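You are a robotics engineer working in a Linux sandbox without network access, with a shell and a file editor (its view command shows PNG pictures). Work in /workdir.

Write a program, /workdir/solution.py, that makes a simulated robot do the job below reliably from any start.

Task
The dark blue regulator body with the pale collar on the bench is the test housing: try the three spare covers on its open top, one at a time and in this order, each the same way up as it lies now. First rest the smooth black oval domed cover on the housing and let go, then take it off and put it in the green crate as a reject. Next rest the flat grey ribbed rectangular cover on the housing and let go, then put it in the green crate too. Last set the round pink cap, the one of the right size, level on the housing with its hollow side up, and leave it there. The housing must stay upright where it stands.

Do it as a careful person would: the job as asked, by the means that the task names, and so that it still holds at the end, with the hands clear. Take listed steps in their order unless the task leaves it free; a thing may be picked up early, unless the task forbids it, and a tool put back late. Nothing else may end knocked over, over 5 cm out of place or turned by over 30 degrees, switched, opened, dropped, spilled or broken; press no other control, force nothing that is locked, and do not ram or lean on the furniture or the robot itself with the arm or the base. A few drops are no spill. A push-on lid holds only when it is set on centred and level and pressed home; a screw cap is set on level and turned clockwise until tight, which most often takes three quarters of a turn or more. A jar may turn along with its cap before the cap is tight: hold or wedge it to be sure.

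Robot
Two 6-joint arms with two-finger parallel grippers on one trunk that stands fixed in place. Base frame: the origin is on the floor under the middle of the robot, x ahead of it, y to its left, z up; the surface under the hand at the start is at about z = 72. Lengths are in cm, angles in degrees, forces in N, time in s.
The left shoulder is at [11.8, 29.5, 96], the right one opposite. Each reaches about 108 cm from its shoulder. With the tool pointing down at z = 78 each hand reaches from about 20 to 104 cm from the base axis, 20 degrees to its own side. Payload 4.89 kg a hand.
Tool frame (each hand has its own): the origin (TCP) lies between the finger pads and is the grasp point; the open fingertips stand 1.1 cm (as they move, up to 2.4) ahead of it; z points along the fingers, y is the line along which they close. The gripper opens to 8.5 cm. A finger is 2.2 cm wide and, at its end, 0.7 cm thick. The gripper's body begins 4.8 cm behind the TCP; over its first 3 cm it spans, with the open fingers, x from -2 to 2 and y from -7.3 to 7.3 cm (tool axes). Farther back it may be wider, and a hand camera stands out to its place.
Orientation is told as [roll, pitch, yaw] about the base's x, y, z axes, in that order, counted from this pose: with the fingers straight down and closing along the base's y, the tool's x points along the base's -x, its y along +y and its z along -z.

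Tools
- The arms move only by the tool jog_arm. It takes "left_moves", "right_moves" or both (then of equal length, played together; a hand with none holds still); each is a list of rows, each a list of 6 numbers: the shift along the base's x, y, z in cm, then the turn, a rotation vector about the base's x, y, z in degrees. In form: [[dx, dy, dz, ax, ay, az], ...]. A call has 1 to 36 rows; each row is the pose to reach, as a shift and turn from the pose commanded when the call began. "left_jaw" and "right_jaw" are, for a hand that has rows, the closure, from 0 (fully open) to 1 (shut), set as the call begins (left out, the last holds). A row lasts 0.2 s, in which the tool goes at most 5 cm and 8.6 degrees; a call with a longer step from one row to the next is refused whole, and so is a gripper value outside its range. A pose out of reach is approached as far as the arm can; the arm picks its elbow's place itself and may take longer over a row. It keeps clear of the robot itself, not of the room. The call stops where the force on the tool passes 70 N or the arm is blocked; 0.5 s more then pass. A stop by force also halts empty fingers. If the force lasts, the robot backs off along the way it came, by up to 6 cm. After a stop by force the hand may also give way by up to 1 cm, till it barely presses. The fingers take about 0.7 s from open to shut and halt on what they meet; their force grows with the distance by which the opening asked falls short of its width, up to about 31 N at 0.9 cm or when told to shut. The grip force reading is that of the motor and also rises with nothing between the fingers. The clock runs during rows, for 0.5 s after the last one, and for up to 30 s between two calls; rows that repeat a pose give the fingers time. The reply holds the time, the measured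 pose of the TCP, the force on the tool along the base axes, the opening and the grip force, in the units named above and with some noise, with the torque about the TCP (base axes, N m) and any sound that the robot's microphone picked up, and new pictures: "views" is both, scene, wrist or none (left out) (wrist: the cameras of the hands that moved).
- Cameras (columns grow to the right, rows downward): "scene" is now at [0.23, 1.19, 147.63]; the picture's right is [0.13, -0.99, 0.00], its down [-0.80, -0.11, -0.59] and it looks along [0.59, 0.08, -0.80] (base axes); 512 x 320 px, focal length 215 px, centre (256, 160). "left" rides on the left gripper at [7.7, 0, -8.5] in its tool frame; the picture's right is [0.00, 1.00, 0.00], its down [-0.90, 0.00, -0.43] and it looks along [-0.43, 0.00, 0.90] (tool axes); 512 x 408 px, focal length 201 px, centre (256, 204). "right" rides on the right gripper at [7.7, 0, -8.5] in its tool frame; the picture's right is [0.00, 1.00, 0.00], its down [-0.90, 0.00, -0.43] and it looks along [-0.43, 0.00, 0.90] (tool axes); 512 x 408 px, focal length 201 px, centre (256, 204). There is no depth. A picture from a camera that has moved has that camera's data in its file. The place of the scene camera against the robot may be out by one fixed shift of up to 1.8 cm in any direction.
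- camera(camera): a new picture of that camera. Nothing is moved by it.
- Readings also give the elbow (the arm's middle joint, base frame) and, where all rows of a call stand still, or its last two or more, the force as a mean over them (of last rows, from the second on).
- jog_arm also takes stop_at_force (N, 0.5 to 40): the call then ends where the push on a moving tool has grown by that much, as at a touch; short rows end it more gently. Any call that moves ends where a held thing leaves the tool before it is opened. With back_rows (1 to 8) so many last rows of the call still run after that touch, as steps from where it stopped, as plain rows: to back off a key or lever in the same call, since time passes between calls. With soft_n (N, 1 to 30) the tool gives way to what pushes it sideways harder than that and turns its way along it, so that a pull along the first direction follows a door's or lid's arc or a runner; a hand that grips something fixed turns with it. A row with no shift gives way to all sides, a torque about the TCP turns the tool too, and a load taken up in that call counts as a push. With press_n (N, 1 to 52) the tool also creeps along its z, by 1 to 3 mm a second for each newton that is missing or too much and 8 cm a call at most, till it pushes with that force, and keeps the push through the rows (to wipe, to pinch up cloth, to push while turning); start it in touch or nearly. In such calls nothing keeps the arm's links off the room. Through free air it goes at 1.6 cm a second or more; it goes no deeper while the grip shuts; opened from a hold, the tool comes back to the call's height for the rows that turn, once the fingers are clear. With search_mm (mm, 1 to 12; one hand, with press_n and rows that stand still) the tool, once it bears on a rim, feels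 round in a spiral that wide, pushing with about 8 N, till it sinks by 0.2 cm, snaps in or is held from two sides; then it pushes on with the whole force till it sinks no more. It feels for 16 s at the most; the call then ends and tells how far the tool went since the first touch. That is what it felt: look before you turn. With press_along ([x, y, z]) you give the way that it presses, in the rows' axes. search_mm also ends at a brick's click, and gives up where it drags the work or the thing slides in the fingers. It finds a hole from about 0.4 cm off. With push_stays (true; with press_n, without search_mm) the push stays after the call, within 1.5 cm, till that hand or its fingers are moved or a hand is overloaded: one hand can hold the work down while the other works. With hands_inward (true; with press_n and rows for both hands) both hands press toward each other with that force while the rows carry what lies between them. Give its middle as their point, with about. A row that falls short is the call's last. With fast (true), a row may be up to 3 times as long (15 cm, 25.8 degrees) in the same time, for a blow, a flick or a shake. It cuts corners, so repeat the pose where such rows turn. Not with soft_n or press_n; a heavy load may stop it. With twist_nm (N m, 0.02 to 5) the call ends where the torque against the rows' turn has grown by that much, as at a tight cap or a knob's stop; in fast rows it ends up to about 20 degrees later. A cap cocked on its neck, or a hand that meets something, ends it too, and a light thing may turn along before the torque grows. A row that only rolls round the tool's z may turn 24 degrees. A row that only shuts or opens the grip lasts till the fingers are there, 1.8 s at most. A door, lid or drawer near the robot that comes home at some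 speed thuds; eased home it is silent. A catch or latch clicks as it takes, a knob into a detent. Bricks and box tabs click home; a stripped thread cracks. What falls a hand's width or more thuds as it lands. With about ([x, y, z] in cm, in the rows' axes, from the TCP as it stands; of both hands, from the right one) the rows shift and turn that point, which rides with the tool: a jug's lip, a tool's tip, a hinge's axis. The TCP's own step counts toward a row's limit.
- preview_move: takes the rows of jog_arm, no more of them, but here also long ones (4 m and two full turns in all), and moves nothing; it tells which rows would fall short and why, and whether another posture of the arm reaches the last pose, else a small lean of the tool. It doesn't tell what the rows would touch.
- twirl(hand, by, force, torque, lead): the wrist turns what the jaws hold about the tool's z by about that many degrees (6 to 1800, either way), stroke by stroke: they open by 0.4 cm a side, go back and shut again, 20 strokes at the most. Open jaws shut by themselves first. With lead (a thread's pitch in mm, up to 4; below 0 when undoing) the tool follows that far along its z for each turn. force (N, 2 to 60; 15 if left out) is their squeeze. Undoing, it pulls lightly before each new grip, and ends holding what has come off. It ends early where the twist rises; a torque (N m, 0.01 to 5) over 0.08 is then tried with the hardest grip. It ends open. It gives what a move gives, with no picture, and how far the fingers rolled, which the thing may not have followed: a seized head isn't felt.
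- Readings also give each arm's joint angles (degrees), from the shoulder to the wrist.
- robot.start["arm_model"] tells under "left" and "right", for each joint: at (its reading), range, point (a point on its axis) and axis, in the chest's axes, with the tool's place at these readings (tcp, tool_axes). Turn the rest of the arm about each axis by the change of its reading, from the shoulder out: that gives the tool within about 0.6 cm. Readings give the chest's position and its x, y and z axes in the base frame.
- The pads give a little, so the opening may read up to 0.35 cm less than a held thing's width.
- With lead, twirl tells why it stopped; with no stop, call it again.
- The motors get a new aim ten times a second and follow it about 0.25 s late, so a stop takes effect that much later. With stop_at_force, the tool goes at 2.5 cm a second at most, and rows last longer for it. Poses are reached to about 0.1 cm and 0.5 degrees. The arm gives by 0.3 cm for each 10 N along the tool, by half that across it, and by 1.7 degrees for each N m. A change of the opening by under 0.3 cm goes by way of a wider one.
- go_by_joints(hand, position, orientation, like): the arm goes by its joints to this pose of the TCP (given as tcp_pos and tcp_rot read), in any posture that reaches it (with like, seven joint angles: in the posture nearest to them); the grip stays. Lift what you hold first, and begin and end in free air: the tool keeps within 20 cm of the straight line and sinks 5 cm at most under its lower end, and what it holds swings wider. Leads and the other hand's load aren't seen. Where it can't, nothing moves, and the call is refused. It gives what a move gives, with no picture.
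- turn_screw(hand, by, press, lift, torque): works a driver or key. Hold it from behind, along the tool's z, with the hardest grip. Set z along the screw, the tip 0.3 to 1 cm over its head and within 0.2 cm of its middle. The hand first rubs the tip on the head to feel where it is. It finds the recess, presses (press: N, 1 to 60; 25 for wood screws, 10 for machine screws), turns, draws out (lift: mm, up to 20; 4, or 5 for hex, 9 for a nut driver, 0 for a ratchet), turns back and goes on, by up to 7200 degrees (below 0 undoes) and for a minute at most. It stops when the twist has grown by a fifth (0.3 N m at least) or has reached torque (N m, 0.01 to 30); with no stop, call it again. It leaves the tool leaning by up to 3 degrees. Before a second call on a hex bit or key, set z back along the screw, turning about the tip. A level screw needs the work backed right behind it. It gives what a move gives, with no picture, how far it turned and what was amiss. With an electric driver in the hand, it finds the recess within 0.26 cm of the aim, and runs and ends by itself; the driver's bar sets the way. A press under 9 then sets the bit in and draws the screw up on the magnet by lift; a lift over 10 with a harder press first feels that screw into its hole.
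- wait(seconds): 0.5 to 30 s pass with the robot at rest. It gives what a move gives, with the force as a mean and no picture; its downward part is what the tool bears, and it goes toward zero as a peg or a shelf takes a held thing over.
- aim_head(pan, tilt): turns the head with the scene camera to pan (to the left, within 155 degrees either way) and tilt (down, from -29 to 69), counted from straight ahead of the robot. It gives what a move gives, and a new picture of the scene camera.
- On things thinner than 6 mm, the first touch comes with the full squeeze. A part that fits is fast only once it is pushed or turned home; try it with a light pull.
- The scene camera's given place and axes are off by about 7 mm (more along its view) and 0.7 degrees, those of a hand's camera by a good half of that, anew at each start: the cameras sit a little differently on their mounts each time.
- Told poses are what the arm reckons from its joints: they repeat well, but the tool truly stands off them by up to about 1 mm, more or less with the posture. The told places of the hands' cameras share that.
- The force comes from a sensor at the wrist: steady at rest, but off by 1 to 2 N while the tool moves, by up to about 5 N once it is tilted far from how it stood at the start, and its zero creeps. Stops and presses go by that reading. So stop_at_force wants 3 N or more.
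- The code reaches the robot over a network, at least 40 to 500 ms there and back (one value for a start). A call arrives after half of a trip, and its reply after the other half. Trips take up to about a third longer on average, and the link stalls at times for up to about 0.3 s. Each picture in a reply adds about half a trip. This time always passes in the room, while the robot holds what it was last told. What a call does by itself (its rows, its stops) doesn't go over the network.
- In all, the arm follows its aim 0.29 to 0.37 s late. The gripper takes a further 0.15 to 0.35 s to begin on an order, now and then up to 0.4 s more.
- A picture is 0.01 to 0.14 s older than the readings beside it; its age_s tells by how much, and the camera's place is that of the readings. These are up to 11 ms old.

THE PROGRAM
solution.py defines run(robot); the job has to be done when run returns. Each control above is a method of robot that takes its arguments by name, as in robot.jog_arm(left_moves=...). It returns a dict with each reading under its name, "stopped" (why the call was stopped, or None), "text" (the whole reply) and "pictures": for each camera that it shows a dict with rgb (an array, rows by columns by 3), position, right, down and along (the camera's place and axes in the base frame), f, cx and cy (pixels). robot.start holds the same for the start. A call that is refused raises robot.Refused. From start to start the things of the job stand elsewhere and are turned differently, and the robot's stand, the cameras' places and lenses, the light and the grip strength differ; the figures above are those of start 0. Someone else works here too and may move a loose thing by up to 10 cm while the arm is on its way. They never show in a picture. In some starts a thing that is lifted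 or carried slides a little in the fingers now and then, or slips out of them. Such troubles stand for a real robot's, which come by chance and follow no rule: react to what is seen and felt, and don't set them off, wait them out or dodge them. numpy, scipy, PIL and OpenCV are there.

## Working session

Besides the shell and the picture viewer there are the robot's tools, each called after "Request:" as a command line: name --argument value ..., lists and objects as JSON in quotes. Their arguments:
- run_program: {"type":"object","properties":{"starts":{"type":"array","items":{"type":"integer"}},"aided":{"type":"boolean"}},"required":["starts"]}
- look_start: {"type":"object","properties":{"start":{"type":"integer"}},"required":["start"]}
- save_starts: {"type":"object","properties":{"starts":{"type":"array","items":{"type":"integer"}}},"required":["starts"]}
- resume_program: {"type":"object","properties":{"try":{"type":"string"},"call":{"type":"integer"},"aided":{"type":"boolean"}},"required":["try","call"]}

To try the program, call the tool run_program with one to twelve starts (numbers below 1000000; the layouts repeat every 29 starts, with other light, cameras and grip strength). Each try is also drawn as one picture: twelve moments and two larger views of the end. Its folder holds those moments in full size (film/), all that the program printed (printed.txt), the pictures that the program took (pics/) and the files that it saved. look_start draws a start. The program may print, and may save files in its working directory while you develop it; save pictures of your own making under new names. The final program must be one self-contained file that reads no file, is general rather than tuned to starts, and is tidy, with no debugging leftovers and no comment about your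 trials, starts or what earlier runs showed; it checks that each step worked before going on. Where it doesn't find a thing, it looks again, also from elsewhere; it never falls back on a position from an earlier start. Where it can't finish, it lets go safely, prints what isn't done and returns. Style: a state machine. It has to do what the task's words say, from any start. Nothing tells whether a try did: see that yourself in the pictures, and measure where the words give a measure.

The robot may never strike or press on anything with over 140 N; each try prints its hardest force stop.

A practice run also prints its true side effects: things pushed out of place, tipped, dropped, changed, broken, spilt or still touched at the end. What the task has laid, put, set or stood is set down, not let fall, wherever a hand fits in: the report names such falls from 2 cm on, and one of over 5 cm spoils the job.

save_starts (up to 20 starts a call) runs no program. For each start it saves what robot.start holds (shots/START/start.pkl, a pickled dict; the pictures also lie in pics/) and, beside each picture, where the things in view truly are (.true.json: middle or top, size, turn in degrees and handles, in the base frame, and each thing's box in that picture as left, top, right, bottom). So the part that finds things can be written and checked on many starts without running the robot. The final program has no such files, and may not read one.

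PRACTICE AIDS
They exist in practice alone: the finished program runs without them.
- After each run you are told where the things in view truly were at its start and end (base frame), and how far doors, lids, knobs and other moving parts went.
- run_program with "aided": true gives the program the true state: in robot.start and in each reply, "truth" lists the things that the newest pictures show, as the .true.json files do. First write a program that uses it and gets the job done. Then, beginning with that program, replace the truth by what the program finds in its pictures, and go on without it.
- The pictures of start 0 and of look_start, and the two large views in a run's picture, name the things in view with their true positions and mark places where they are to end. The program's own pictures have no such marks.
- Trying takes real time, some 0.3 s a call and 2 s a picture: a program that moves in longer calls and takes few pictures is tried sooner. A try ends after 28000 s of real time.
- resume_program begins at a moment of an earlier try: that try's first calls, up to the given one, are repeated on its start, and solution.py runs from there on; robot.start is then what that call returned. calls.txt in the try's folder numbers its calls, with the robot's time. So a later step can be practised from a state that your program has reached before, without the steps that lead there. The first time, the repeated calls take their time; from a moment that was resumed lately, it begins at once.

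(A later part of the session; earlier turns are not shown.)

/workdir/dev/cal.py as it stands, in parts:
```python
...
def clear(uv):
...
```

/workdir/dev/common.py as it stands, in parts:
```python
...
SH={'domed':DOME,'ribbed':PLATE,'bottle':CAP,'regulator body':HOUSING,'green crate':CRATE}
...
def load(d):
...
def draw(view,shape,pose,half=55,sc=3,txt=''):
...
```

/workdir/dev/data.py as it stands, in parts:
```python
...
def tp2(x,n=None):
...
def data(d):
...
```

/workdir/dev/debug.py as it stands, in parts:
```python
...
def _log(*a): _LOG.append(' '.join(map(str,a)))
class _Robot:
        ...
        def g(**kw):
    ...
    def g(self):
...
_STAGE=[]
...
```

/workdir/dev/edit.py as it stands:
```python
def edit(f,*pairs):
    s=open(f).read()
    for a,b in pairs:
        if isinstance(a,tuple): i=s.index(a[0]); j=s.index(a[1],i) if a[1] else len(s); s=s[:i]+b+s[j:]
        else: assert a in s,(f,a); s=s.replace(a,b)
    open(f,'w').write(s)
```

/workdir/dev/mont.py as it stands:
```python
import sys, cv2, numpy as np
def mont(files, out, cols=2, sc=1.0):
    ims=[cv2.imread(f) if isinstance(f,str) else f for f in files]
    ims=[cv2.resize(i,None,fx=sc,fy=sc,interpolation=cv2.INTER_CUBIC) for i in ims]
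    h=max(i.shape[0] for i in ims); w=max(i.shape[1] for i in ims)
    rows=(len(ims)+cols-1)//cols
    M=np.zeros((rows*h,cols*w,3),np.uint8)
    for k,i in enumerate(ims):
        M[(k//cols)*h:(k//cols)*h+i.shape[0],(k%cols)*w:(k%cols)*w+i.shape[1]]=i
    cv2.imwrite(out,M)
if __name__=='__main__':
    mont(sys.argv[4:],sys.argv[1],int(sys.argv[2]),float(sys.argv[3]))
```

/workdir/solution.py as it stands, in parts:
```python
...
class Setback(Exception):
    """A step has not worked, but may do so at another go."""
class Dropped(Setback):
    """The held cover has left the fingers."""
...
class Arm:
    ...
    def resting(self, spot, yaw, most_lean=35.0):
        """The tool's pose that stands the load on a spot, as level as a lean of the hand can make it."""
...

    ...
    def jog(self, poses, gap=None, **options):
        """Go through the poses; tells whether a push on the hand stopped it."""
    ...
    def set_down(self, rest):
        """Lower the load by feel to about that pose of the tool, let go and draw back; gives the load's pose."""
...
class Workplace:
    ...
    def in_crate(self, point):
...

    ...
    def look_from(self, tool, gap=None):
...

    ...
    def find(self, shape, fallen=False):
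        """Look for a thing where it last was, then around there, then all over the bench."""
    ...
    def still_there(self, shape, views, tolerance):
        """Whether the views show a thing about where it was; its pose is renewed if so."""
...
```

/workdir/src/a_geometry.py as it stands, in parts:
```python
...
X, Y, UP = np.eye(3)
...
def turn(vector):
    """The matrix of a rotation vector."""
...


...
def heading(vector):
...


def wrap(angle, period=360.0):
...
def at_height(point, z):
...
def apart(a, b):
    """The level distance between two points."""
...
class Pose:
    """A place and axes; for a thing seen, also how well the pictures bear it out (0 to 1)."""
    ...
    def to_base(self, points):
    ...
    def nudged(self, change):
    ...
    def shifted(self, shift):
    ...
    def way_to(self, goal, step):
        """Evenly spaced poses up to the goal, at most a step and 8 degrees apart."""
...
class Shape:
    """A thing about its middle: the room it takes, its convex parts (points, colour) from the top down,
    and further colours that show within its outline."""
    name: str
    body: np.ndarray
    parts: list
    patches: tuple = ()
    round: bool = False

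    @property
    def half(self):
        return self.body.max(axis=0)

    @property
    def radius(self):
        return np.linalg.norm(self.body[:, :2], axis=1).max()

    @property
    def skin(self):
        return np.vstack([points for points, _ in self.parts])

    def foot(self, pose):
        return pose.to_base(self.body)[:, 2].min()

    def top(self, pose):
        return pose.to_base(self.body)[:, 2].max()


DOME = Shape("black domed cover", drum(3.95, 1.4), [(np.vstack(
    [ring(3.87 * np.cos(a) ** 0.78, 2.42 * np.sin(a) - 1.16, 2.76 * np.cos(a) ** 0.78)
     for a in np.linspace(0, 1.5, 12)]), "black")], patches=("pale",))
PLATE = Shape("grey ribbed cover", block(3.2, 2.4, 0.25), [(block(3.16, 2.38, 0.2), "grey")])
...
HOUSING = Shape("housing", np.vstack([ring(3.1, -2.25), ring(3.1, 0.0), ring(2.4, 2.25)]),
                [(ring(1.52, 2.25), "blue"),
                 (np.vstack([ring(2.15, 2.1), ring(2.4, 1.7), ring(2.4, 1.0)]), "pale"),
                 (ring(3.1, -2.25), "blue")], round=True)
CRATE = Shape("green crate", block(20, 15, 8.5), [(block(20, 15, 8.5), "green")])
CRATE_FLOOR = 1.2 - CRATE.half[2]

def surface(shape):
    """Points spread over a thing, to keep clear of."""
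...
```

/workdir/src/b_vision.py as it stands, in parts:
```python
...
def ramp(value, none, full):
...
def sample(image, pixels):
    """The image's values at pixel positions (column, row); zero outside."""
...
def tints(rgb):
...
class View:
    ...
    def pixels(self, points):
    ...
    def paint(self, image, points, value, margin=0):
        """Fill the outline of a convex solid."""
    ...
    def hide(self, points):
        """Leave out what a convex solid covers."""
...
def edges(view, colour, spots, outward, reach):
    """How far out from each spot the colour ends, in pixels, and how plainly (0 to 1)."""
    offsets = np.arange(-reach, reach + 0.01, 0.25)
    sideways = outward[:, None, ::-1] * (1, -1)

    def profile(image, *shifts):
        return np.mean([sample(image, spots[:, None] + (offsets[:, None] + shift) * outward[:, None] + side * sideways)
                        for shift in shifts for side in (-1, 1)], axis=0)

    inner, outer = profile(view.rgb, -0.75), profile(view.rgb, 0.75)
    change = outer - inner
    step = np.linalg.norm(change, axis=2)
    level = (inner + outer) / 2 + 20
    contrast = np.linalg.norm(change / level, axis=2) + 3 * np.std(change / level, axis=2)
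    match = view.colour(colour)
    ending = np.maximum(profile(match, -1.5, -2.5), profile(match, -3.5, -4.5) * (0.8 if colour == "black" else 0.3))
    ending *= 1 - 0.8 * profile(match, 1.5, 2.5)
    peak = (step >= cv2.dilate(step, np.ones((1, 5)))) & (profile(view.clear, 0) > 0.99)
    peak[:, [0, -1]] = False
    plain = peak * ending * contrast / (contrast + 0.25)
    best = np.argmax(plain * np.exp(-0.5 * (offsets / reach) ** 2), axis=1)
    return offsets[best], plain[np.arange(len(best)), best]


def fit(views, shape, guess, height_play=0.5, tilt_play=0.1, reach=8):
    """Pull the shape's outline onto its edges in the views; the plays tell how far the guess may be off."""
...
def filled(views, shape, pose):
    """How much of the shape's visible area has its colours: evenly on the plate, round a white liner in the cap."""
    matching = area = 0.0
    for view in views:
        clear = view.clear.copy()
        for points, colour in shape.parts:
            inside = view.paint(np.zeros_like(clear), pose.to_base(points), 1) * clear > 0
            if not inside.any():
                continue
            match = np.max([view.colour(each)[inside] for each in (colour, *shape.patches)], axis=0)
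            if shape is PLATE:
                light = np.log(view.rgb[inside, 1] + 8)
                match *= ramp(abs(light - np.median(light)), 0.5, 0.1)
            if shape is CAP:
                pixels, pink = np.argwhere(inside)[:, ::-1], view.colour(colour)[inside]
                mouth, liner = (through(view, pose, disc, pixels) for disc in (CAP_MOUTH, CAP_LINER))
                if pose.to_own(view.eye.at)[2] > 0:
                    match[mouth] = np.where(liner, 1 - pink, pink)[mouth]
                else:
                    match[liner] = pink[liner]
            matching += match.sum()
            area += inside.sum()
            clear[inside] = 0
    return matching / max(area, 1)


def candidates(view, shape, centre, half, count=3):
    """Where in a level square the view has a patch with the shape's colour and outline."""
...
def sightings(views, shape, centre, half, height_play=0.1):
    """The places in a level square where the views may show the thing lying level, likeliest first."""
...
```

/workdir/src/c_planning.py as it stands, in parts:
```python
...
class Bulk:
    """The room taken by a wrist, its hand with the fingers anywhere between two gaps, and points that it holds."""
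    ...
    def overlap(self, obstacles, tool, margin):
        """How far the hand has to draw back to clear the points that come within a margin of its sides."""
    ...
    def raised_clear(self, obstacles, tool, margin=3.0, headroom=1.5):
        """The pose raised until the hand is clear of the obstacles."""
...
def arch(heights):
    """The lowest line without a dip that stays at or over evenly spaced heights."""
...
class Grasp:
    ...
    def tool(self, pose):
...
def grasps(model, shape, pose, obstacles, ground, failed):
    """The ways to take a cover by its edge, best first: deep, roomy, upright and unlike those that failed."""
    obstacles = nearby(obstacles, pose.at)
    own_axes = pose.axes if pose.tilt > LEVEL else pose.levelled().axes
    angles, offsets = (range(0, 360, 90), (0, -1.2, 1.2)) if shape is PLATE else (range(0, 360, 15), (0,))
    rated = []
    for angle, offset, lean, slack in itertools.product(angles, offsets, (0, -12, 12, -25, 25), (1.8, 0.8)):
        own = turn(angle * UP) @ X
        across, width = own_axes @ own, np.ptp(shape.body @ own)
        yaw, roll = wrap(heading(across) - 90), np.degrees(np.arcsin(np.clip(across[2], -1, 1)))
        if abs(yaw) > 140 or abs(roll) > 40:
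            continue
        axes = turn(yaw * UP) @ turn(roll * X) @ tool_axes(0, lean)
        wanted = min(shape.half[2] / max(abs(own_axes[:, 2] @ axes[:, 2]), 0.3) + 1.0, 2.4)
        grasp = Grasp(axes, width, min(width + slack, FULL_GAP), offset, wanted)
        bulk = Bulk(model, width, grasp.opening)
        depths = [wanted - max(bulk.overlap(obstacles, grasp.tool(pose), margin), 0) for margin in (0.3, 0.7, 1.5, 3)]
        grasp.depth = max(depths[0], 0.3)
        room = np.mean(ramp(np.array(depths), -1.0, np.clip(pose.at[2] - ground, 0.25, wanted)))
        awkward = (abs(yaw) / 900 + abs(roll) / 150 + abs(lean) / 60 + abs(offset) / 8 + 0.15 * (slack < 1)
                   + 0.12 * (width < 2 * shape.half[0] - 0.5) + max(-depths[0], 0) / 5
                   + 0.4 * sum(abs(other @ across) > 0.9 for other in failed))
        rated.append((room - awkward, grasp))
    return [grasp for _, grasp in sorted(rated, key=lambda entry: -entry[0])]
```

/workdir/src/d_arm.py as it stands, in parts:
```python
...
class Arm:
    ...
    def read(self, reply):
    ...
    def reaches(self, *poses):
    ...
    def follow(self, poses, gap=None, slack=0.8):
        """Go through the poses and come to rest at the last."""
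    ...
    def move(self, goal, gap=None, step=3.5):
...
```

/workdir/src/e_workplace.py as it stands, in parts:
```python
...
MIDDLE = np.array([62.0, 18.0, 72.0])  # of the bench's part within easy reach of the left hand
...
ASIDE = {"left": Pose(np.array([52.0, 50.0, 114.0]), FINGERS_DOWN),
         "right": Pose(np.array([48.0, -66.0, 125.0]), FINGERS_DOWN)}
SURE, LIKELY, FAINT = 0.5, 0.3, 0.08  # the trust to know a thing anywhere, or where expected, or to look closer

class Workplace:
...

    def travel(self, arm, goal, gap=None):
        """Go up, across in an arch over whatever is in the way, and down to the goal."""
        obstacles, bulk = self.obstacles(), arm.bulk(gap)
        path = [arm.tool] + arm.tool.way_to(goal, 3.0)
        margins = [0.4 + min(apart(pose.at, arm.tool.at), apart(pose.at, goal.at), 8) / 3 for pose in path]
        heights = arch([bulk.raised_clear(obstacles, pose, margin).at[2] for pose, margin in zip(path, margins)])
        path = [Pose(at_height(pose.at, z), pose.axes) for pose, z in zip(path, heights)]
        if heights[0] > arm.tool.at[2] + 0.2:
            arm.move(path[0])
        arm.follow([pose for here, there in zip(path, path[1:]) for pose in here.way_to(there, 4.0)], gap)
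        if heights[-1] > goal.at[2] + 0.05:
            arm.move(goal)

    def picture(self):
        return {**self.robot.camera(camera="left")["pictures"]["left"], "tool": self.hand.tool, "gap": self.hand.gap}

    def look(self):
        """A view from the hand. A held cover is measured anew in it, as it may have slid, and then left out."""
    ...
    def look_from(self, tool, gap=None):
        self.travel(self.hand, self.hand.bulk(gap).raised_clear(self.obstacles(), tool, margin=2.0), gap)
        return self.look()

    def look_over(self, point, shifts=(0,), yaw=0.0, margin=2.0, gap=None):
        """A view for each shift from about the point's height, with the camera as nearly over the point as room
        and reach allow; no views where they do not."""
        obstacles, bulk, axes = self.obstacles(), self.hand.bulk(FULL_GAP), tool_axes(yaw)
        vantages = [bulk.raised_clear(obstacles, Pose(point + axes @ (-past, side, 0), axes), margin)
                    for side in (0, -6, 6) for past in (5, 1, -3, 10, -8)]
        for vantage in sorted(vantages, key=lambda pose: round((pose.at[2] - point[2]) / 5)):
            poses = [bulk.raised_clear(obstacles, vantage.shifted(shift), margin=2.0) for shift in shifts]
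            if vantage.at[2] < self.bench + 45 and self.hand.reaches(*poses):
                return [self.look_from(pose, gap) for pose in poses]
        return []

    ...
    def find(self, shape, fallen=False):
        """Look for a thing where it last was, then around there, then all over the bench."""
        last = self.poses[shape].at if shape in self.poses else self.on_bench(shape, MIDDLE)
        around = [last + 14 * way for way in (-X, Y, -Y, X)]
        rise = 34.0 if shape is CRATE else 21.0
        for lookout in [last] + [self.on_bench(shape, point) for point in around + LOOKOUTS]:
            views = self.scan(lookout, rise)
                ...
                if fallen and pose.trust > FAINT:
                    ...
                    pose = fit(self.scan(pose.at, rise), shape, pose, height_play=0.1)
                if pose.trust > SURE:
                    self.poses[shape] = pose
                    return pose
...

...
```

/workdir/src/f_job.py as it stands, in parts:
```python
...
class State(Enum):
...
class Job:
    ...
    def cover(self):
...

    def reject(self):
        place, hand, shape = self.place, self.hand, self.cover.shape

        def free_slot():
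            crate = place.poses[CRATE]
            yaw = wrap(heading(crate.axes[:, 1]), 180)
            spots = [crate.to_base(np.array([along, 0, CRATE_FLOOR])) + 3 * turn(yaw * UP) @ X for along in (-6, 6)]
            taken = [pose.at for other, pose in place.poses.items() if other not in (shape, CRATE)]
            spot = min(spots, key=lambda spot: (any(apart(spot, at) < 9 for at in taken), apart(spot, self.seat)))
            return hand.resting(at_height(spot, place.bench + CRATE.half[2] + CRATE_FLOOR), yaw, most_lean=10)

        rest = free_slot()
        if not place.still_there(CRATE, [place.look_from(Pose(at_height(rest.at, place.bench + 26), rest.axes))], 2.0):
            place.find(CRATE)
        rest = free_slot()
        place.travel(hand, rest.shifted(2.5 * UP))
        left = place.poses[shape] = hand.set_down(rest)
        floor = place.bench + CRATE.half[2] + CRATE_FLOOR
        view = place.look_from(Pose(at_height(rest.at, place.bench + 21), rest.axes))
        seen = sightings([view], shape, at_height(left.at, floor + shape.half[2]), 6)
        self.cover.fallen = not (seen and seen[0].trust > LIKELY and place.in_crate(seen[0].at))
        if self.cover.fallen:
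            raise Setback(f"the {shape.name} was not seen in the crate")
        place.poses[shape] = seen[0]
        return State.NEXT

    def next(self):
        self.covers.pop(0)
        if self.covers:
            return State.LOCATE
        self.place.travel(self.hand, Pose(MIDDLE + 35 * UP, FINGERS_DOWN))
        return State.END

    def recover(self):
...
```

```bash
cd /workdir && cat > dev/t20.py <<'E'
exec(open('dev/common.py').read())
ims=[]
for r in ['runs/015_start103','runs/015_start27','runs/015_start25']:
    S,b,D=data(r); low=[x['v']() for x in S[4:12]]
    T=tp2(S[11],'domed')
    c=at_height(MIDDLE,b+1.6)
    print(r,T.at,[(p.at[:2].round(0).tolist(),round(p.trust,2)) for p in sightings(low,DOME,c,42)[:4]],'true fit',round(fit(low,DOME,T,0.1).trust,2))
    print([min([apart(g.at,T.at) for g in candidates(v,DOME,c,42)]+[99]).__round__(0) for v in low])
    for v in low: ims.append(draw(v,DOME,T,half=40,sc=2,txt='%.2f'%fit([v],DOME,T,0.1).trust))
for r in ['runs/015_start11','runs/015_start27','runs/015_start25','runs/015_start19']:
    S,b,D=data(r)
    for x in [x for x in S if x['tag']=='pick'][:2]:
        v=x['v'](); T=tp2(x); p=fit([v],DOME,T)
        ims.append(cv2.resize(draw(v,DOME,p,half=100,sc=1,txt='%.2f f%.2f'%(p.trust,filled([v],DOME,p))),(160,160),interpolation=cv2.INTER_AREA))
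mont(ims,'dev/a.png',8,1)
E
python dev/t20.py
```

```text
runs/015_start103 [42.8 13.4 73.4] [([96.0, 64.0], 0.45), ([73.0, 45.0], 0.41), ([43.0, 13.0], 0.4), ([83.0, 63.0], 0.3)] true fit 0.41
[0.0, 0.0, 0.0, 51.0, 0.0, 0.0, 53.0, 53.0]
runs/015_start27 [39.8  8.7 73.4] [([110.0, 61.0], 0.55), ([40.0, 9.0], 0.45), ([77.0, 65.0], 0.37), ([73.0, 55.0], 0.31)] true fit 0.45
[0.0, 21.0, 0.0, 0.0, 0.0, 0.0, 22.0, 22.0]
runs/015_start25 [41.3  3.4 73.4] [([42.0, 4.0], 0.51), ([77.0, 60.0], 0.33), ([58.0, 14.0], 0.29), ([60.0, 61.0], 0.24)] true fit 0.52
[0.0, 20.0, 0.0, 0.0, 0.0, 0.0, 20.0, 21.0]
```

View /workdir/dev/a.png

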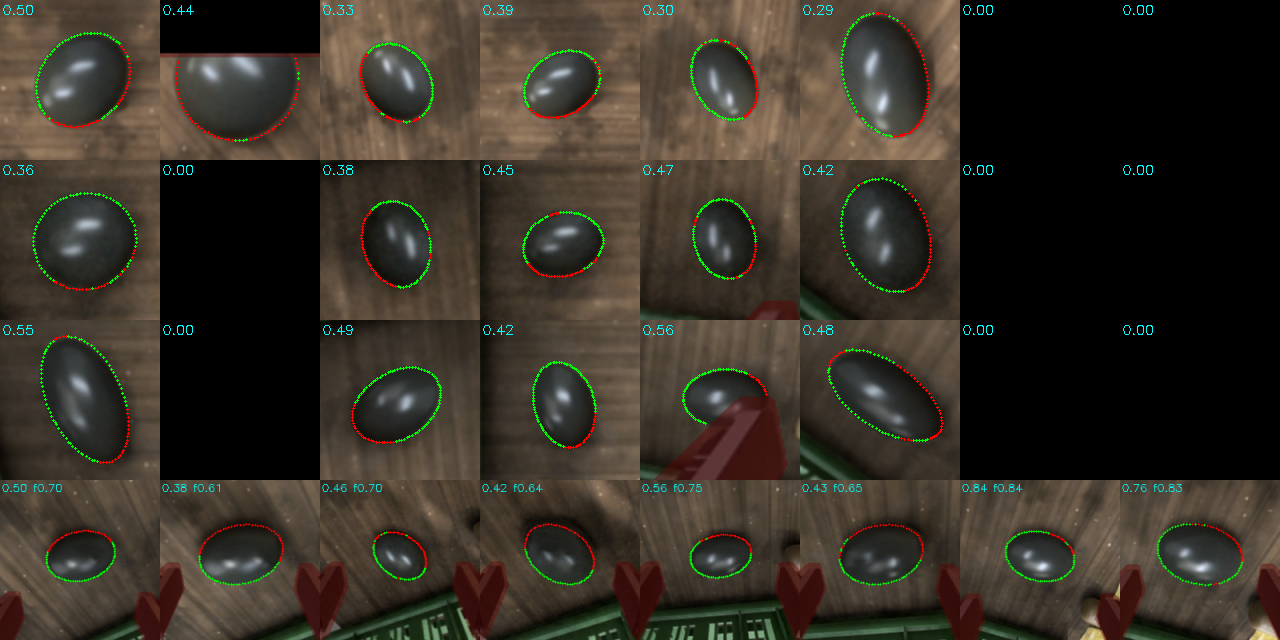

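```bash
cd /workdir && ls -d runs/*/data.pkl | tr '\n' ' '; cat > dev/t21.py <<'E'
exec(open('dev/common.py').read())
import matplotlib
E
python -c "import matplotlib" ; cat > dev/t21.py <<'E'
exec(open('dev/common.py').read())
ims=[]
for r in sorted(glob.glob('runs/01[015]_*')):
    S,b,D=data(r); A=[];B=[];C=[]
    for x in [x for x in S if x['name']=='domed' and x['tag'] in('locate','pick') and 'domed' in x['truth'] and x['truth']['domed']['centre'][2]<74][-4:]:
        v=x['v'](); T=tp2(x)
        m=v.paint(np.zeros(v.clear.shape,np.uint8),T.to_base(DOME.skin),1)
        if m.sum()<50 or m.sum()>30000: continue
        d=ndimage.distance_transform_edt(m)-ndimage.distance_transform_edt(1-m); t=np.stack(tints(v.rgb),-1); ok=v.clear>0
        A.append(t[(d>2)&(d<5)&ok]); B.append(t[(d<-2)&(d>-5)&ok]); C.append(t[(d>=5)&ok])
    if not A: continue
    A,B,C=map(np.vstack,(A,B,C))
    im=np.zeros((200,200,3),np.uint8)
    for k,P in enumerate((C,A,B)):
        H=np.histogram2d(P[:,1],P[:,0],100,[[-.5,.3],[-.4,.4]])[0]; im[...,k]=cv2.resize(np.clip(np.sqrt(H/H.max())*400,0,255),(200,200),interpolation=0)
    im[125,:]=80; im[:,100]=80; cv2.circle(im,(int(100-.07*250),int(125-2.5)),int(.115*250),(255,255,255),1)
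    cv2.putText(im,r[5:]+' %d %d %d'%(np.median(C[:,2]),np.median(A[:,2]),np.median(B[:,2])),(2,195),0,0.4,(255,255,255)); ims.append(im)
mont(ims,'dev/a.png',6,1)
E
python dev/t21.py
```

```text
runs/009_start2/data.pkl runs/010_start0/data.pkl runs/010_start1/data.pkl runs/010_start4/data.pkl runs/010_start5/data.pkl runs/011_start1/data.pkl runs/011_start8/data.pkl runs/011_start9/data.pkl runs/013_start103/data.pkl runs/013_start104/data.pkl runs/015_start103/data.pkl runs/015_start104/data.pkl runs/015_start11/data.pkl runs/015_start14/data.pkl runs/015_start19/data.pkl runs/015_start25/data.pkl runs/015_start27/data.pkl runs/015_start7/data.pkl Traceback (most recent call last):
  File "<string>", line 1, in <module>
    import matplotlib
ModuleNotFoundError: No module named 'matplotlib'
```

View /workdir/dev/a.png

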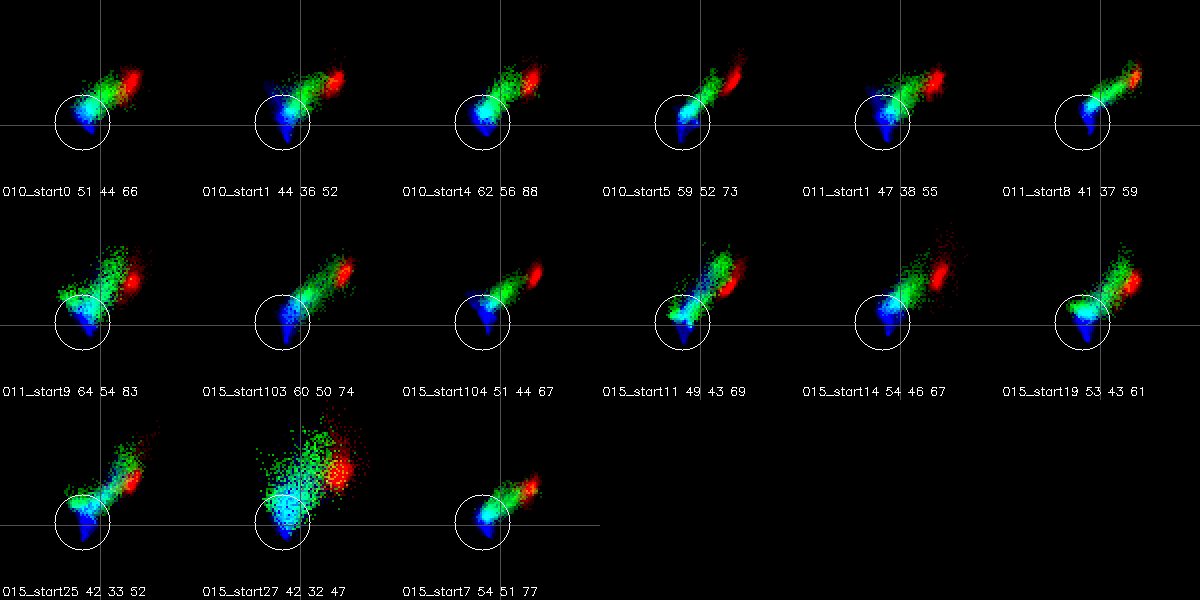

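```bash
cd /workdir && sed -i 's/np.array(\[48.0, -66.0, 125.0\])/np.array([64.0, -46.0, 135.0])/' src/e_workplace.py && grep -n '"right": Pose' src/e_workplace.py && cat > dev/t22.py <<'E'
exec(open('dev/common.py').read())
# dome: trust and error of true fits by step, and the trust of false sightings in the survey
E={}; F=[]; rng=np.random.default_rng(0)
cache='dev/false_domes.pkl'; FD=pickle.load(open(cache,'rb')) if os.path.exists(cache) else {}
for r in sorted(glob.glob('runs/009*')+glob.glob('runs/01[015]_*')):
    S,b,D=data(r)
    k=[i for i,x in enumerate(S) if x['tag']=='survey' and abs(x['tool'][0][2]-100)<0.6][:8]
    low=[S[i]['v']() for i in k]; T=tp2(S[k[-1]],'domed')
    if r not in FD: FD[r]=[(p.at,p.axes) for p in sightings(low,DOME,at_height(MIDDLE,b+1.6),42) if apart(p.at,T.at)>3][:4]
    p=fit(low,DOME,T.nudged(np.array([.3,-.3,0,0,0,5])),0.1); E.setdefault('survey',[]).append(np.r_[p.at-T.at,0,p.trust])
    f=[fit(low,DOME,Pose(*g),0.1) for g in FD[r]]; F+=[(round(q.trust,2),q.at[:2].round().tolist()) for q in f]
    for x in S:
        if x['name']!='domed' or x['tag']=='survey' or 'domed' not in x['truth'] or x['truth']['domed']['tilt']>2: continue
        v=x['v'](); T=tp2(x)
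        if sample(v.clear,v.pixels(T.at[None]))[0]<1 or np.linalg.norm(T.at-v.eye.at)>36: continue
        p=fit([v],DOME,T.nudged(np.r_[rng.normal(0,.25,2),0,0,0,5]),0.03,reach=6)
        tag=x['tag']+('-held' if x['held'] else '-top' if T.at[2]>76 else '')
        E.setdefault(tag,[]).append(np.r_[(p.at-T.at)@x['pic']['tool'].axes*(-1,1,-1),wrap(heading(p.axes[:,0])-heading(T.axes[:,0]),180),p.trust])
pickle.dump(FD,open(cache,'wb'))
for k in sorted(E):
    e=np.array(E[k]); print(k.ljust(14),len(e),'mean',e.mean(0)[[0,1,3]],'sd',e.std(0)[[0,1,3]],'max',abs(e[:,:2]).max().round(2),'trust',np.sort(e[:,4])[:3],np.median(e[:,4]).round(2))
print(sorted(F)[::-1][:8])
E
time python dev/t22.py
```

```text
8:         "right": Pose(np.array([64.0, -46.0, 135.0]), FINGERS_DOWN)}
inspect-top    32 mean [-0.01  0.    0.17] sd [0.08 0.07 0.99] max 0.2 trust [0.6  0.65 0.66] 0.78
locate         39 mean [-0.03 -0.04  0.12] sd [0.08 0.07 0.8 ] max 0.18 trust [0.58 0.61 0.62] 0.8
pick           34 mean [ 0.02 -0.03  0.02] sd [0.07 0.08 1.28] max 0.18 trust [0.32 0.37 0.43] 0.79
pick-top       32 mean [0.01 0.01 0.11] sd [0.09 0.08 1.05] max 0.21 trust [0.59 0.59 0.6 ] 0.77
reject         16 mean [0.02 0.01 0.04] sd [0.08 0.09 0.58] max 0.16 trust [0.6  0.68 0.69] 0.8
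reject-held    12 mean [-0.01 -0.02  0.82] sd [0.07 0.09 2.77] max 0.16 trust [0.71 0.75 0.75] 0.8
survey         16 mean [-0.02 -0.03  0.  ] sd [0.1  0.07 0.  ] max 0.19 trust [0.41 0.45 0.52] 0.68
try_on-held    14 mean [ 0.01 -0.03  0.13] sd [0.07 0.09 2.26] max 0.19 trust [0.6  0.65 0.73] 0.78
[(0.55, [110.0, 61.0]), (0.47, [96.0, 64.0]), (0.46, [96.0, 64.0]), (0.41, [73.0, 45.0]), (0.39, [83.0, 65.0]), (0.39, [83.0, 65.0]), (0.39, [83.0, 60.0]), (0.38, [88.0, 60.0])]
real	1m19.063s
user	1m19.111s
sys	0m1.487s
```

```bash
cd /workdir && cp -r src /tmp/src_a && python - <<'E'
exec(open('dev/edit.py').read())
edit('src/b_vision.py',
('''    ending = np.maximum(profile(match, -1.5, -2.5), profile(match, -3.5, -4.5) * (0.8 if colour == "black" else 0.3))
''','''    ending = np.maximum(profile(match, -1.5, -2.5), profile(match, -3.5, -4.5) * (0.8 if colour == "black" else 0.3))
    if colour == "black":  # its glossy rim mirrors what lies round it, only darker
        ending = np.maximum(ending, 0.8 * profile(match, -8, -10) * ramp(np.mean(change / level, axis=2), 0.02, 0.08))
'''),
('''            inside = view.paint(np.zeros_like(clear), pose.to_base(points), 1) * clear > 0
''','''            core = points * (0.75 if shape is DOME else 1)
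            inside = view.paint(np.zeros_like(clear), pose.to_base(core), 1) * clear > 0
'''))
E
time python dev/t22.py
```

```text
inspect-top    32 mean [-0.01  0.    0.15] sd [0.08 0.07 1.04] max 0.2 trust [0.91 0.92 0.92] 0.97
locate         39 mean [-0.03 -0.04  0.05] sd [0.08 0.07 0.79] max 0.19 trust [0.89 0.9  0.94] 0.99
pick           34 mean [ 0.02 -0.04 -0.01] sd [0.07 0.08 1.34] max 0.18 trust [0.66 0.66 0.69] 0.98
pick-top       32 mean [0.01 0.   0.08] sd [0.09 0.08 1.03] max 0.2 trust [0.93 0.93 0.94] 0.97
reject         16 mean [0.02 0.01 0.02] sd [0.08 0.09 0.56] max 0.17 trust [0.85 0.93 0.93] 0.97
reject-held    12 mean [-0.01 -0.02  1.08] sd [0.07 0.09 3.02] max 0.17 trust [0.77 0.78 0.81] 0.84
survey         16 mean [-0.03 -0.03  0.  ] sd [0.09 0.07 0.  ] max 0.18 trust [0.86 0.88 0.9 ] 0.96
try_on-held    14 mean [ 0.01 -0.02 -0.09] sd [0.06 0.09 1.85] max 0.19 trust [0.9  0.9  0.93] 0.96
[(0.59, [110.0, 61.0]), (0.53, [59.0, 15.0]), (0.53, [56.0, 15.0]), (0.52, [59.0, 15.0]), (0.49, [96.0, 64.0]), (0.45, [96.0, 64.0]), (0.45, [88.0, 60.0]), (0.45, [83.0, 60.0])]
real	0m22.897s
user	0m22.535s
sys	0m0.423s
```

```bash
cd /workdir && cat > dev/t23.py <<'E'
exec(open('dev/common.py').read())
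# true against false trust for each shape, in the survey's views and in every scan pair
for n in sys.argv[2:]:
    sh=SH[n]; TT=[];FF=[]; CL={}
    for r in sorted(glob.glob(sys.argv[1])):
        S,b,D=data(r)
        k=[i for i,x in enumerate(S) if x['tag']=='survey' and abs(x['tool'][0][2]-100)<0.6][:8]
        sets=[k]+[[i,i+1] for i in range(k[-1]+1,len(S)-1) if np.linalg.norm(S[i+1]['tool'][0]-S[i]['tool'][0]-5*Y)<0.4]
        for s in sets:
            x=S[s[-1]]
            if n not in x['truth']: continue
            V=[S[i]['v']() for i in s]; T=tp2(x,n); c=at_height(MIDDLE if len(s)>2 else x['tool'][0]-5*X,b+0.2+sh.half[2])
            for p in sightings(V,sh,c,42 if len(s)>2 else 22)[:3]:
                if apart(p.at,T.at)<2:
                    if len(s)>2 or apart(p.at,c)<9: TT.append((round(p.trust,2),r[5:],s[0]))
                else: FF.append((round(p.trust,2),(p.at[:2]-S[-1]['truth']['regulator body']['centre'][:2]).round().tolist(),r[5:],s[0]))
        for i,x in enumerate(S):
            if (x['name']==n or n[0]=='r' and n[1]=='e') and x['tag'] in('pick','inspect','try_on','reject') and n in x['truth'] and x['truth'][n]['tilt']<2:
                v=x['v'](); T=tp2(x,n)
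                if sh is HOUSING:
                    if x['tag']!='try_on': continue
                    v.hide(Pose(*x['held']).to_base(SH[x['name']].skin*1.05))
                CL.setdefault(x['tag'],[]).append(round(fit([v],sh,T,0.1).trust,2))
    print(n,'true',sorted(TT)[:4],np.median([t[0] for t in TT])); print('   false',sorted(FF)[::-1][:5]); print('   close',{k:sorted(v)[:3] for k,v in CL.items()})
E
(python dev/t23.py 'runs/01[015]_*' domed ribbed > /tmp/o1 &  python dev/t23.py 'runs/01[015]_*' bottle 'regulator body' > /tmp/o2; wait); cat /tmp/o1 /tmp/o2
```

```text
domed true [(0.59, '010_start1', 48), (0.6, '010_start1', 41), (0.6, '010_start1', 69), (0.61, '010_start1', 76)] 0.97
   false [(0.68, [5.0, 16.0], '015_start103', 41), (0.66, [5.0, 19.0], '010_start4', 16), (0.62, [-23.0, -2.0], '011_start1', 18), (0.61, [-1.0, 15.0], '015_start27', 31), (0.6, [-23.0, -2.0], '010_start1', 14)]
   close {'pick': [0.66, 0.66, 0.68], 'try_on': [0.92, 0.92, 0.94], 'inspect': [0.92, 0.92, 0.92], 'reject': [0.84, 0.87, 0.89]}
ribbed true [(0.66, '015_start27', 4), (0.67, '011_start9', 46), (0.67, '015_start104', 4), (0.68, '010_start0', 0)] 0.78
   false [(0.48, [-59.0, -19.0], '015_start103', 4), (0.42, [-9.0, 11.0], '015_start104', 29), (0.41, [-9.0, 11.0], '015_start11', 29), (0.41, [-15.0, 73.0], '015_start103', 22), (0.4, [-21.0, 40.0], '015_start14', 4)]
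   close {'pick': [0.63, 0.65, 0.66], 'try_on': [0.63, 0.65, 0.65], 'inspect': [0.8, 0.82, 0.83], 'reject': [0.5, 0.52, 0.56]}
bottle true [(0.64, '015_start27', 4), (0.66, '010_start0', 0), (0.66, '015_start103', 4), (0.69, '010_start4', 60)] 0.81
   false [(0.11, [-36.0, 24.0], '015_start27', 31), (0.1, [-37.0, 23.0], '015_start11', 29), (0.09, [-36.0, 24.0], '015_start11', 4), (0.08, [-35.0, 24.0], '015_start27', 4), (0.07, [-34.0, 24.0], '015_start11', 4)]
   close {'pick': [0.6, 0.65, 0.8], 'try_on': [0.61, 0.65, 0.67], 'inspect': [0.72, 0.72, 0.73]}
regulator body true [(0.5, '015_start104', 4), (0.6, '010_start0', 0), (0.62, '015_start11', 4), (0.64, '011_start9', 4)] 0.76
   false [(0.09, [-4.0, 1.0], '010_start4', 8), (0.08, [-3.0, -2.0], '010_start4', 14), (0.06, [-3.0, 2.0], '010_start4', 12), (0.05, [-4.0, -2.0], '015_start14', 29), (0.05, [-4.0, -2.0], '010_start4', 45)]
   close {'try_on': [0.77, 0.77, 0.77]}
```

```bash
cd /workdir && cat > dev/t24.py <<'E'
exec(open('dev/common.py').read())
ims=[]
for r,i in [('015_start103',41),('010_start4',16),('011_start1',18),('015_start27',31),('010_start1',48),('015_start27',20)]:
    S,b,D=data('runs/'+r); V=[S[i]['v'](),S[i+1]['v']()]; c=at_height(S[i+1]['tool'][0]-5*X,b+1.6)
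    for p in sightings(V,DOME,c,22)[:2]:
        ims.append(draw(V[0],DOME,p,half=35,sc=3,txt='%.2f f%.2f'%(p.trust,filled(V,DOME,p))))
mont(ims,'dev/a.png',6,1)
E
python dev/t24.py
```

```text
(no output)
```

View /workdir/dev/a.png

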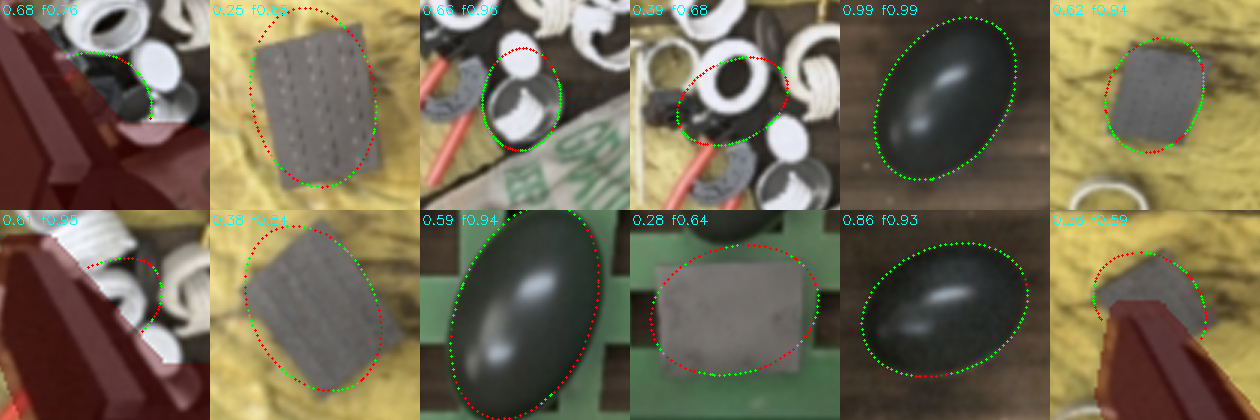

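```bash
cd /workdir && python - <<'E'
exec(open('dev/edit.py').read())
edit('src/a_geometry.py',(''', "black")], patches=("pale",))''',''', "black")])'''))
E
(python dev/t23.py 'runs/01[015]_*' domed > /tmp/o1 &  python dev/t22.py > /tmp/o2; wait); cat /tmp/o1 /tmp/o2
```

```text
domed true [(0.55, '010_start1', 41), (0.55, '010_start1', 48), (0.56, '010_start1', 69), (0.57, '010_start1', 76)] 0.885
   false [(0.68, [5.0, 16.0], '015_start103', 41), (0.62, [-23.0, -2.0], '011_start1', 18), (0.59, [-23.0, -2.0], '010_start1', 14), (0.55, [-22.0, -2.0], '010_start1', 25), (0.54, [-8.0, 31.0], '015_start103', 24)]
   close {'pick': [0.64, 0.66, 0.68], 'try_on': [0.84, 0.9, 0.91], 'inspect': [0.78, 0.81, 0.82], 'reject': [0.79, 0.82, 0.84]}
inspect-top    32 mean [-0.01  0.    0.15] sd [0.08 0.07 1.04] max 0.2 trust [0.78 0.81 0.82] 0.91
locate         39 mean [-0.03 -0.04  0.05] sd [0.08 0.07 0.79] max 0.19 trust [0.85 0.85 0.86] 0.94
pick           34 mean [ 0.02 -0.04 -0.01] sd [0.07 0.08 1.34] max 0.18 trust [0.64 0.66 0.69] 0.91
pick-top       32 mean [0.01 0.   0.08] sd [0.09 0.08 1.03] max 0.2 trust [0.83 0.83 0.83] 0.91
reject         16 mean [0.02 0.01 0.02] sd [0.08 0.09 0.56] max 0.17 trust [0.79 0.82 0.84] 0.88
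reject-held    12 mean [-0.01 -0.02  1.08] sd [0.07 0.09 3.02] max 0.17 trust [0.75 0.76 0.76] 0.82
survey         16 mean [-0.03 -0.03  0.  ] sd [0.09 0.07 0.  ] max 0.18 trust [0.8  0.81 0.81] 0.9
try_on-held    14 mean [ 0.01 -0.02 -0.09] sd [0.06 0.09 1.85] max 0.19 trust [0.85 0.88 0.89] 0.93
[(0.52, [56.0, 15.0]), (0.51, [59.0, 15.0]), (0.48, [96.0, 64.0]), (0.48, [59.0, 15.0]), (0.45, [96.0, 64.0]), (0.45, [88.0, 60.0]), (0.45, [83.0, 60.0]), (0.44, [73.0, 45.0])]
```

```bash
cd /workdir && python - <<'E'
exec(open('dev/edit.py').read())
edit('src/a_geometry.py',
('''    """A thing about its middle: the room it takes, its convex parts (points, colour) from the top down,
    and further colours that show within its outline."""''','''    """A thing about its middle: the room it takes, its convex parts (points, colour) from the top down,
    further colours that show within its outline, and the trust that tells it from its look-alikes."""'''),
('    round: bool = False\n','    round: bool = False\n    sure: float = 0.5\n'),
(''', "black")])''',''', "black")], sure=0.62)'''))
edit('src/e_workplace.py',
('SURE, LIKELY, FAINT = 0.5, 0.3, 0.08  # the trust to know a thing anywhere, or where expected, or to look closer',
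 'LIKELY, FAINT = 0.3, 0.08  # the trust to know a thing where it is expected, and to take a closer look'),
('pose.trust > SURE','pose.trust > shape.sure'),
(('    def travel(','    def picture('),'''    def route(self, arm, goal, gap=None):
        """Poses from over the hand to over the goal, in an arch above whatever is in the way."""
        obstacles, bulk = self.obstacles(), arm.bulk(gap)
        path = [arm.tool] + arm.tool.way_to(goal, 3.0)
        margins = [0.4 + min(apart(pose.at, arm.tool.at), apart(pose.at, goal.at), 8) / 3 for pose in path]
        heights = arch([bulk.raised_clear(obstacles, pose, margin).at[2] for pose, margin in zip(path, margins)])
        return [Pose(at_height(pose.at, z), pose.axes) for pose, z in zip(path, heights)]

    def travel(self, arm, goal, gap=None):
        """Go up, across and down to the goal."""
        path = self.route(arm, goal, gap)
        if path[0].at[2] > arm.tool.at[2] + 0.2:
            arm.move(path[0])
        arm.follow([pose for here, there in zip(path, path[1:]) for pose in here.way_to(there, 4.0)], gap)
        if path[-1].at[2] > goal.at[2] + 0.05:
            arm.move(goal)

    def travel_over(self, tool, gap=None):
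        """Take the left hand to the pose, or as low over it as there is room."""
        self.travel(self.hand, self.hand.bulk(gap).raised_clear(self.obstacles(), tool, margin=2.0), gap)

'''),
('''        self.travel(self.hand, self.hand.bulk(gap).raised_clear(self.obstacles(), tool, margin=2.0), gap)
        return self.look()''','''        self.travel_over(tool, gap)
        return self.look()'''),
('''            if vantage.at[2] < self.bench + 45 and self.hand.reaches(*poses):
''','''            if (vantage.at[2] < self.bench + 45 and self.hand.reaches(*poses)
                    and self.hand.reaches(*self.route(self.hand, poses[0], gap)[1::2])):
'''))
edit('src/c_planning.py',
('''    angles, offsets = (range(0, 360, 90), (0, -1.2, 1.2)) if shape is PLATE else (range(0, 360, 15), (0,))
''','''    offsets = (0, -1.2, 1.2) if shape is PLATE else (0,)
'''),
('itertools.product(angles, offsets,','itertools.product(range(0, 360, 15), offsets,'),
('''        if abs(yaw) > 140 or abs(roll) > 40:
''','''        skew = abs(wrap(angle, 90)) if shape is PLATE else 0  # the closing fingers turn a skew plate square
        if abs(yaw) > 140 or abs(roll) > 40:
'''),
('''+ 0.12 * (width < 2 * shape.half[0] - 0.5) + max(-depths[0], 0) / 5
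''','''+ 0.12 * (width < 2 * shape.half[0] - 0.5) + 0.6 * (skew > 0) + max(-depths[0], 0) / 5
'''))
E
cat > dev/t25.py <<'E'
exec(open('dev/common.py').read())
model=pickle.load(open('shots/0/start.pkl','rb'))['arm_model']['left']
cr=Pose(np.array([35.5,-24.1,80.5]),turn(-90*UP)); ob=cr.to_base(surface(CRATE)); ob=ob[ob[:,2]>74.1]
for sh,yaw in((DOME,0),(PLATE,0),(PLATE,30),(PLATE,45),(PLATE,70)):
    ax=turn(yaw*UP); ext=abs(sh.body@ax.T).max(0); print(sh.name,yaw); t=time.time()
    for x in (35.5,41,49-ext[0]):
        row=''
        for y in (-24,-14,-5.6-ext[1],-4.1+ext[1]):
            p=Pose(np.array([x,y,(73.2 if y<-5 else 72)+sh.half[2]]),ax); g=grasps(model,sh,p,ob,sh.foot(p),[])[0]
            g.depth=0.25; o=Bulk(model,g.width,g.opening).overlap(ob,g.tool(p),0.3)
            gy=wrap(heading(g.axes[:,1])-90)
            row+=f" | {x:.0f},{y:.0f}: yaw {gy:4.0f} lean {180-g.tool(p).tilt:2.0f} skew {abs(wrap(gy-yaw,90)) if sh is PLATE else 0:2.0f} {'ok ' if o<0 else 'BAD'}"
        print(row)
    print((time.time()-t)/12)
E
python dev/t25.py
```

```text
black domed cover 0
 | 36,-24: yaw  -60 lean  0 skew  0 ok  | 36,-14: yaw   90 lean  0 skew  0 ok  | 36,-10: yaw   90 lean 25 skew  0 ok  | 36,-0: yaw  -90 lean 25 skew  0 ok 
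 | 41,-24: yaw    0 lean 12 skew  0 ok  | 41,-14: yaw   45 lean 25 skew  0 ok  | 41,-10: yaw   75 lean 25 skew  0 ok  | 41,-0: yaw  -90 lean 25 skew  0 ok 
 | 45,-24: yaw    0 lean 12 skew  0 ok  | 45,-14: yaw   15 lean 25 skew  0 ok  | 45,-10: yaw   45 lean 25 skew  0 BAD | 45,-0: yaw  -90 lean 25 skew  0 ok 
0.15979073445002237
grey ribbed cover 0
 | 36,-24: yaw  -90 lean  0 skew  0 ok  | 36,-14: yaw   90 lean  0 skew  0 ok  | 36,-8: yaw   90 lean 25 skew  0 ok  | 36,-2: yaw  -90 lean 25 skew  0 ok 
 | 41,-24: yaw    0 lean  0 skew  0 ok  | 41,-14: yaw   45 lean 12 skew 45 ok  | 41,-8: yaw   75 lean 25 skew 15 ok  | 41,-2: yaw  -90 lean 25 skew  0 ok 
 | 46,-24: yaw    0 lean 12 skew  0 ok  | 46,-14: yaw   15 lean 25 skew 15 ok  | 46,-8: yaw  -90 lean 25 skew  0 BAD | 46,-2: yaw  -90 lean 25 skew  0 ok 
0.48577187458674115
grey ribbed cover 30
 | 36,-24: yaw  -60 lean  0 skew  0 ok  | 36,-14: yaw  120 lean  0 skew  0 ok  | 36,-9: yaw   90 lean 25 skew 30 ok  | 36,-0: yaw  -60 lean 25 skew  0 ok 
 | 41,-24: yaw   30 lean  0 skew  0 ok  | 41,-14: yaw   30 lean 12 skew  0 ok  | 41,-9: yaw   60 lean 25 skew 30 ok  | 41,-0: yaw  -60 lean 25 skew  0 ok 
 | 45,-24: yaw   30 lean 25 skew  0 BAD | 45,-14: yaw   30 lean 25 skew  0 BAD | 45,-9: yaw   45 lean 25 skew 15 BAD | 45,-0: yaw  -60 lean 25 skew  0 ok 
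0.4913674195607503
grey ribbed cover 45
 | 36,-24: yaw  -45 lean  0 skew  0 ok  | 36,-14: yaw  135 lean  0 skew  0 ok  | 36,-10: yaw   90 lean 25 skew 45 ok  | 36,-0: yaw  -90 lean 12 skew 45 ok 
 | 41,-24: yaw   45 lean 12 skew  0 ok  | 41,-14: yaw   45 lean 12 skew  0 ok  | 41,-10: yaw   60 lean 25 skew 15 ok  | 41,-0: yaw  -90 lean 12 skew 45 ok 
 | 45,-24: yaw    0 lean 12 skew 45 ok  | 45,-14: yaw   15 lean 25 skew 30 BAD | 45,-10: yaw   45 lean 25 skew  0 BAD | 45,-0: yaw  -90 lean 12 skew 45 ok 
0.48991121848424274
grey ribbed cover 70
 | 36,-24: yaw   70 lean  0 skew  0 ok  | 36,-14: yaw   70 lean 12 skew  0 ok  | 36,-9: yaw   70 lean 25 skew  0 ok  | 36,-0: yaw -110 lean 25 skew  0 ok 
 | 41,-24: yaw  -20 lean  0 skew  0 ok  | 41,-14: yaw   70 lean 25 skew  0 ok  | 41,-9: yaw   70 lean 25 skew  0 ok  | 41,-0: yaw -110 lean 25 skew  0 ok 
 | 46,-24: yaw   10 lean 25 skew 30 BAD | 46,-14: yaw   25 lean 25 skew 45 ok  | 46,-9: yaw   40 lean 25 skew 30 BAD | 46,-0: yaw -110 lean 25 skew  0 ok 
0.4617636601130168
```

```bash
cd /workdir && python - <<'E'
exec(open('dev/edit.py').read())
edit('src/f_job.py',
(('    def reject(','    def next('),'''    def reject(self):
        """The cover goes low over the bench to the crate's near end, and in over the middle of that wall."""
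        place, hand, shape = self.place, self.hand, self.cover.shape
        floor = place.bench + CRATE_FLOOR

        def along_crate(*distances):
            """Poses that stand the cover a little beyond the crate's long axis, those near the housing first."""
            crate = place.poses[CRATE]
            yaw = wrap(heading(crate.axes[:, 1]), 180)
            spots = sorted((crate.at + turn(yaw * UP) @ (3, distance, 0) for distance in distances),
                           key=lambda spot: apart(spot, self.seat))
            return [hand.resting(at_height(spot, floor), yaw, most_lean=10) for spot in spots]

        def free_slot():
            taken = [pose.at for other, pose in place.poses.items() if other not in (shape, CRATE)]
            return min(along_crate(-6, 6), key=lambda rest: any(apart(rest.at, at) < 9 for at in taken))

        rest, doorstep = free_slot(), along_crate(-33, 33)[0]
        if apart(hand.tool.at, rest.at) > apart(doorstep.at, rest.at):
            place.travel_over(doorstep.shifted(3 * UP))
        if not place.still_there(CRATE, [place.look_from(rest.shifted(23 * UP))], tolerance=2.0):
            place.find(CRATE)
        rest = free_slot()
        place.travel(hand, rest.shifted(2.5 * UP))
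        left = place.poses[shape] = hand.set_down(rest)
        seen = sightings([place.look_from(rest.shifted(18 * UP))], shape, at_height(left.at, floor + shape.half[2]), 6)
        self.cover.fallen = not (seen and seen[0].trust > LIKELY and place.in_crate(seen[0].at))
        if self.cover.fallen:
            raise Setback(f"the {shape.name} was not seen in the crate")
        place.poses[shape] = seen[0]
        return State.NEXT

'''))
edit('src/a_geometry.py',('CRATE_FLOOR = 1.2 - CRATE.half[2]','CRATE_FLOOR = 1.2  # over the bench'))
open('dev/stage_slips.py','w').write('''
# staged slips: let go at random points of the carries
def _stage_slips(job):
    rng=np.random.default_rng(int(job.robot.start['pictures']['scene']['rgb'].sum())%100000+_SEED)
    todo=set(_WHICH); fo=Arm.follow
    plan={k:rng.uniform(*_WHICH[k]) for k in _WHICH}; gone={k:0 for k in _WHICH}
    def follow(self,poses,gap=None,**k):
        key=(_CUR['state'],_CUR['shape'].name[:4])
        if self.load and key in todo:
            last=self.tool
            for i,p in enumerate(poses):
                gone[key]+=apart(p.at,last.at); last=p
                if gone[key]>plan[key]:
                    todo.discard(key); fo(self,poses[:i+1]); _log('    !! staged slip',key,self.tool.at)
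                    self.load=None; self.jog([self.tool],self.gap+0.6); self.jog([self.tool],0.0); raise Dropped(self.tool.at)
        fo(self,poses,gap,**k)
    Arm.follow=follow
_STAGE.append(_stage_slips)
''')
E
grep -n CRATE_FLOOR src/*.py | wc -l; cat src/*.py dev/debug.py dev/stage_slips.py > solution.py; cat >> solution.py <<'E'
_SEED=0
_WHICH={('try_on','blac'):(22,42),('reject','blac'):(2,66),('try_on','grey'):(8,26),('reject','grey'):(48,66),('try_on','pink'):(22,42)}
E
```

```text
2
```

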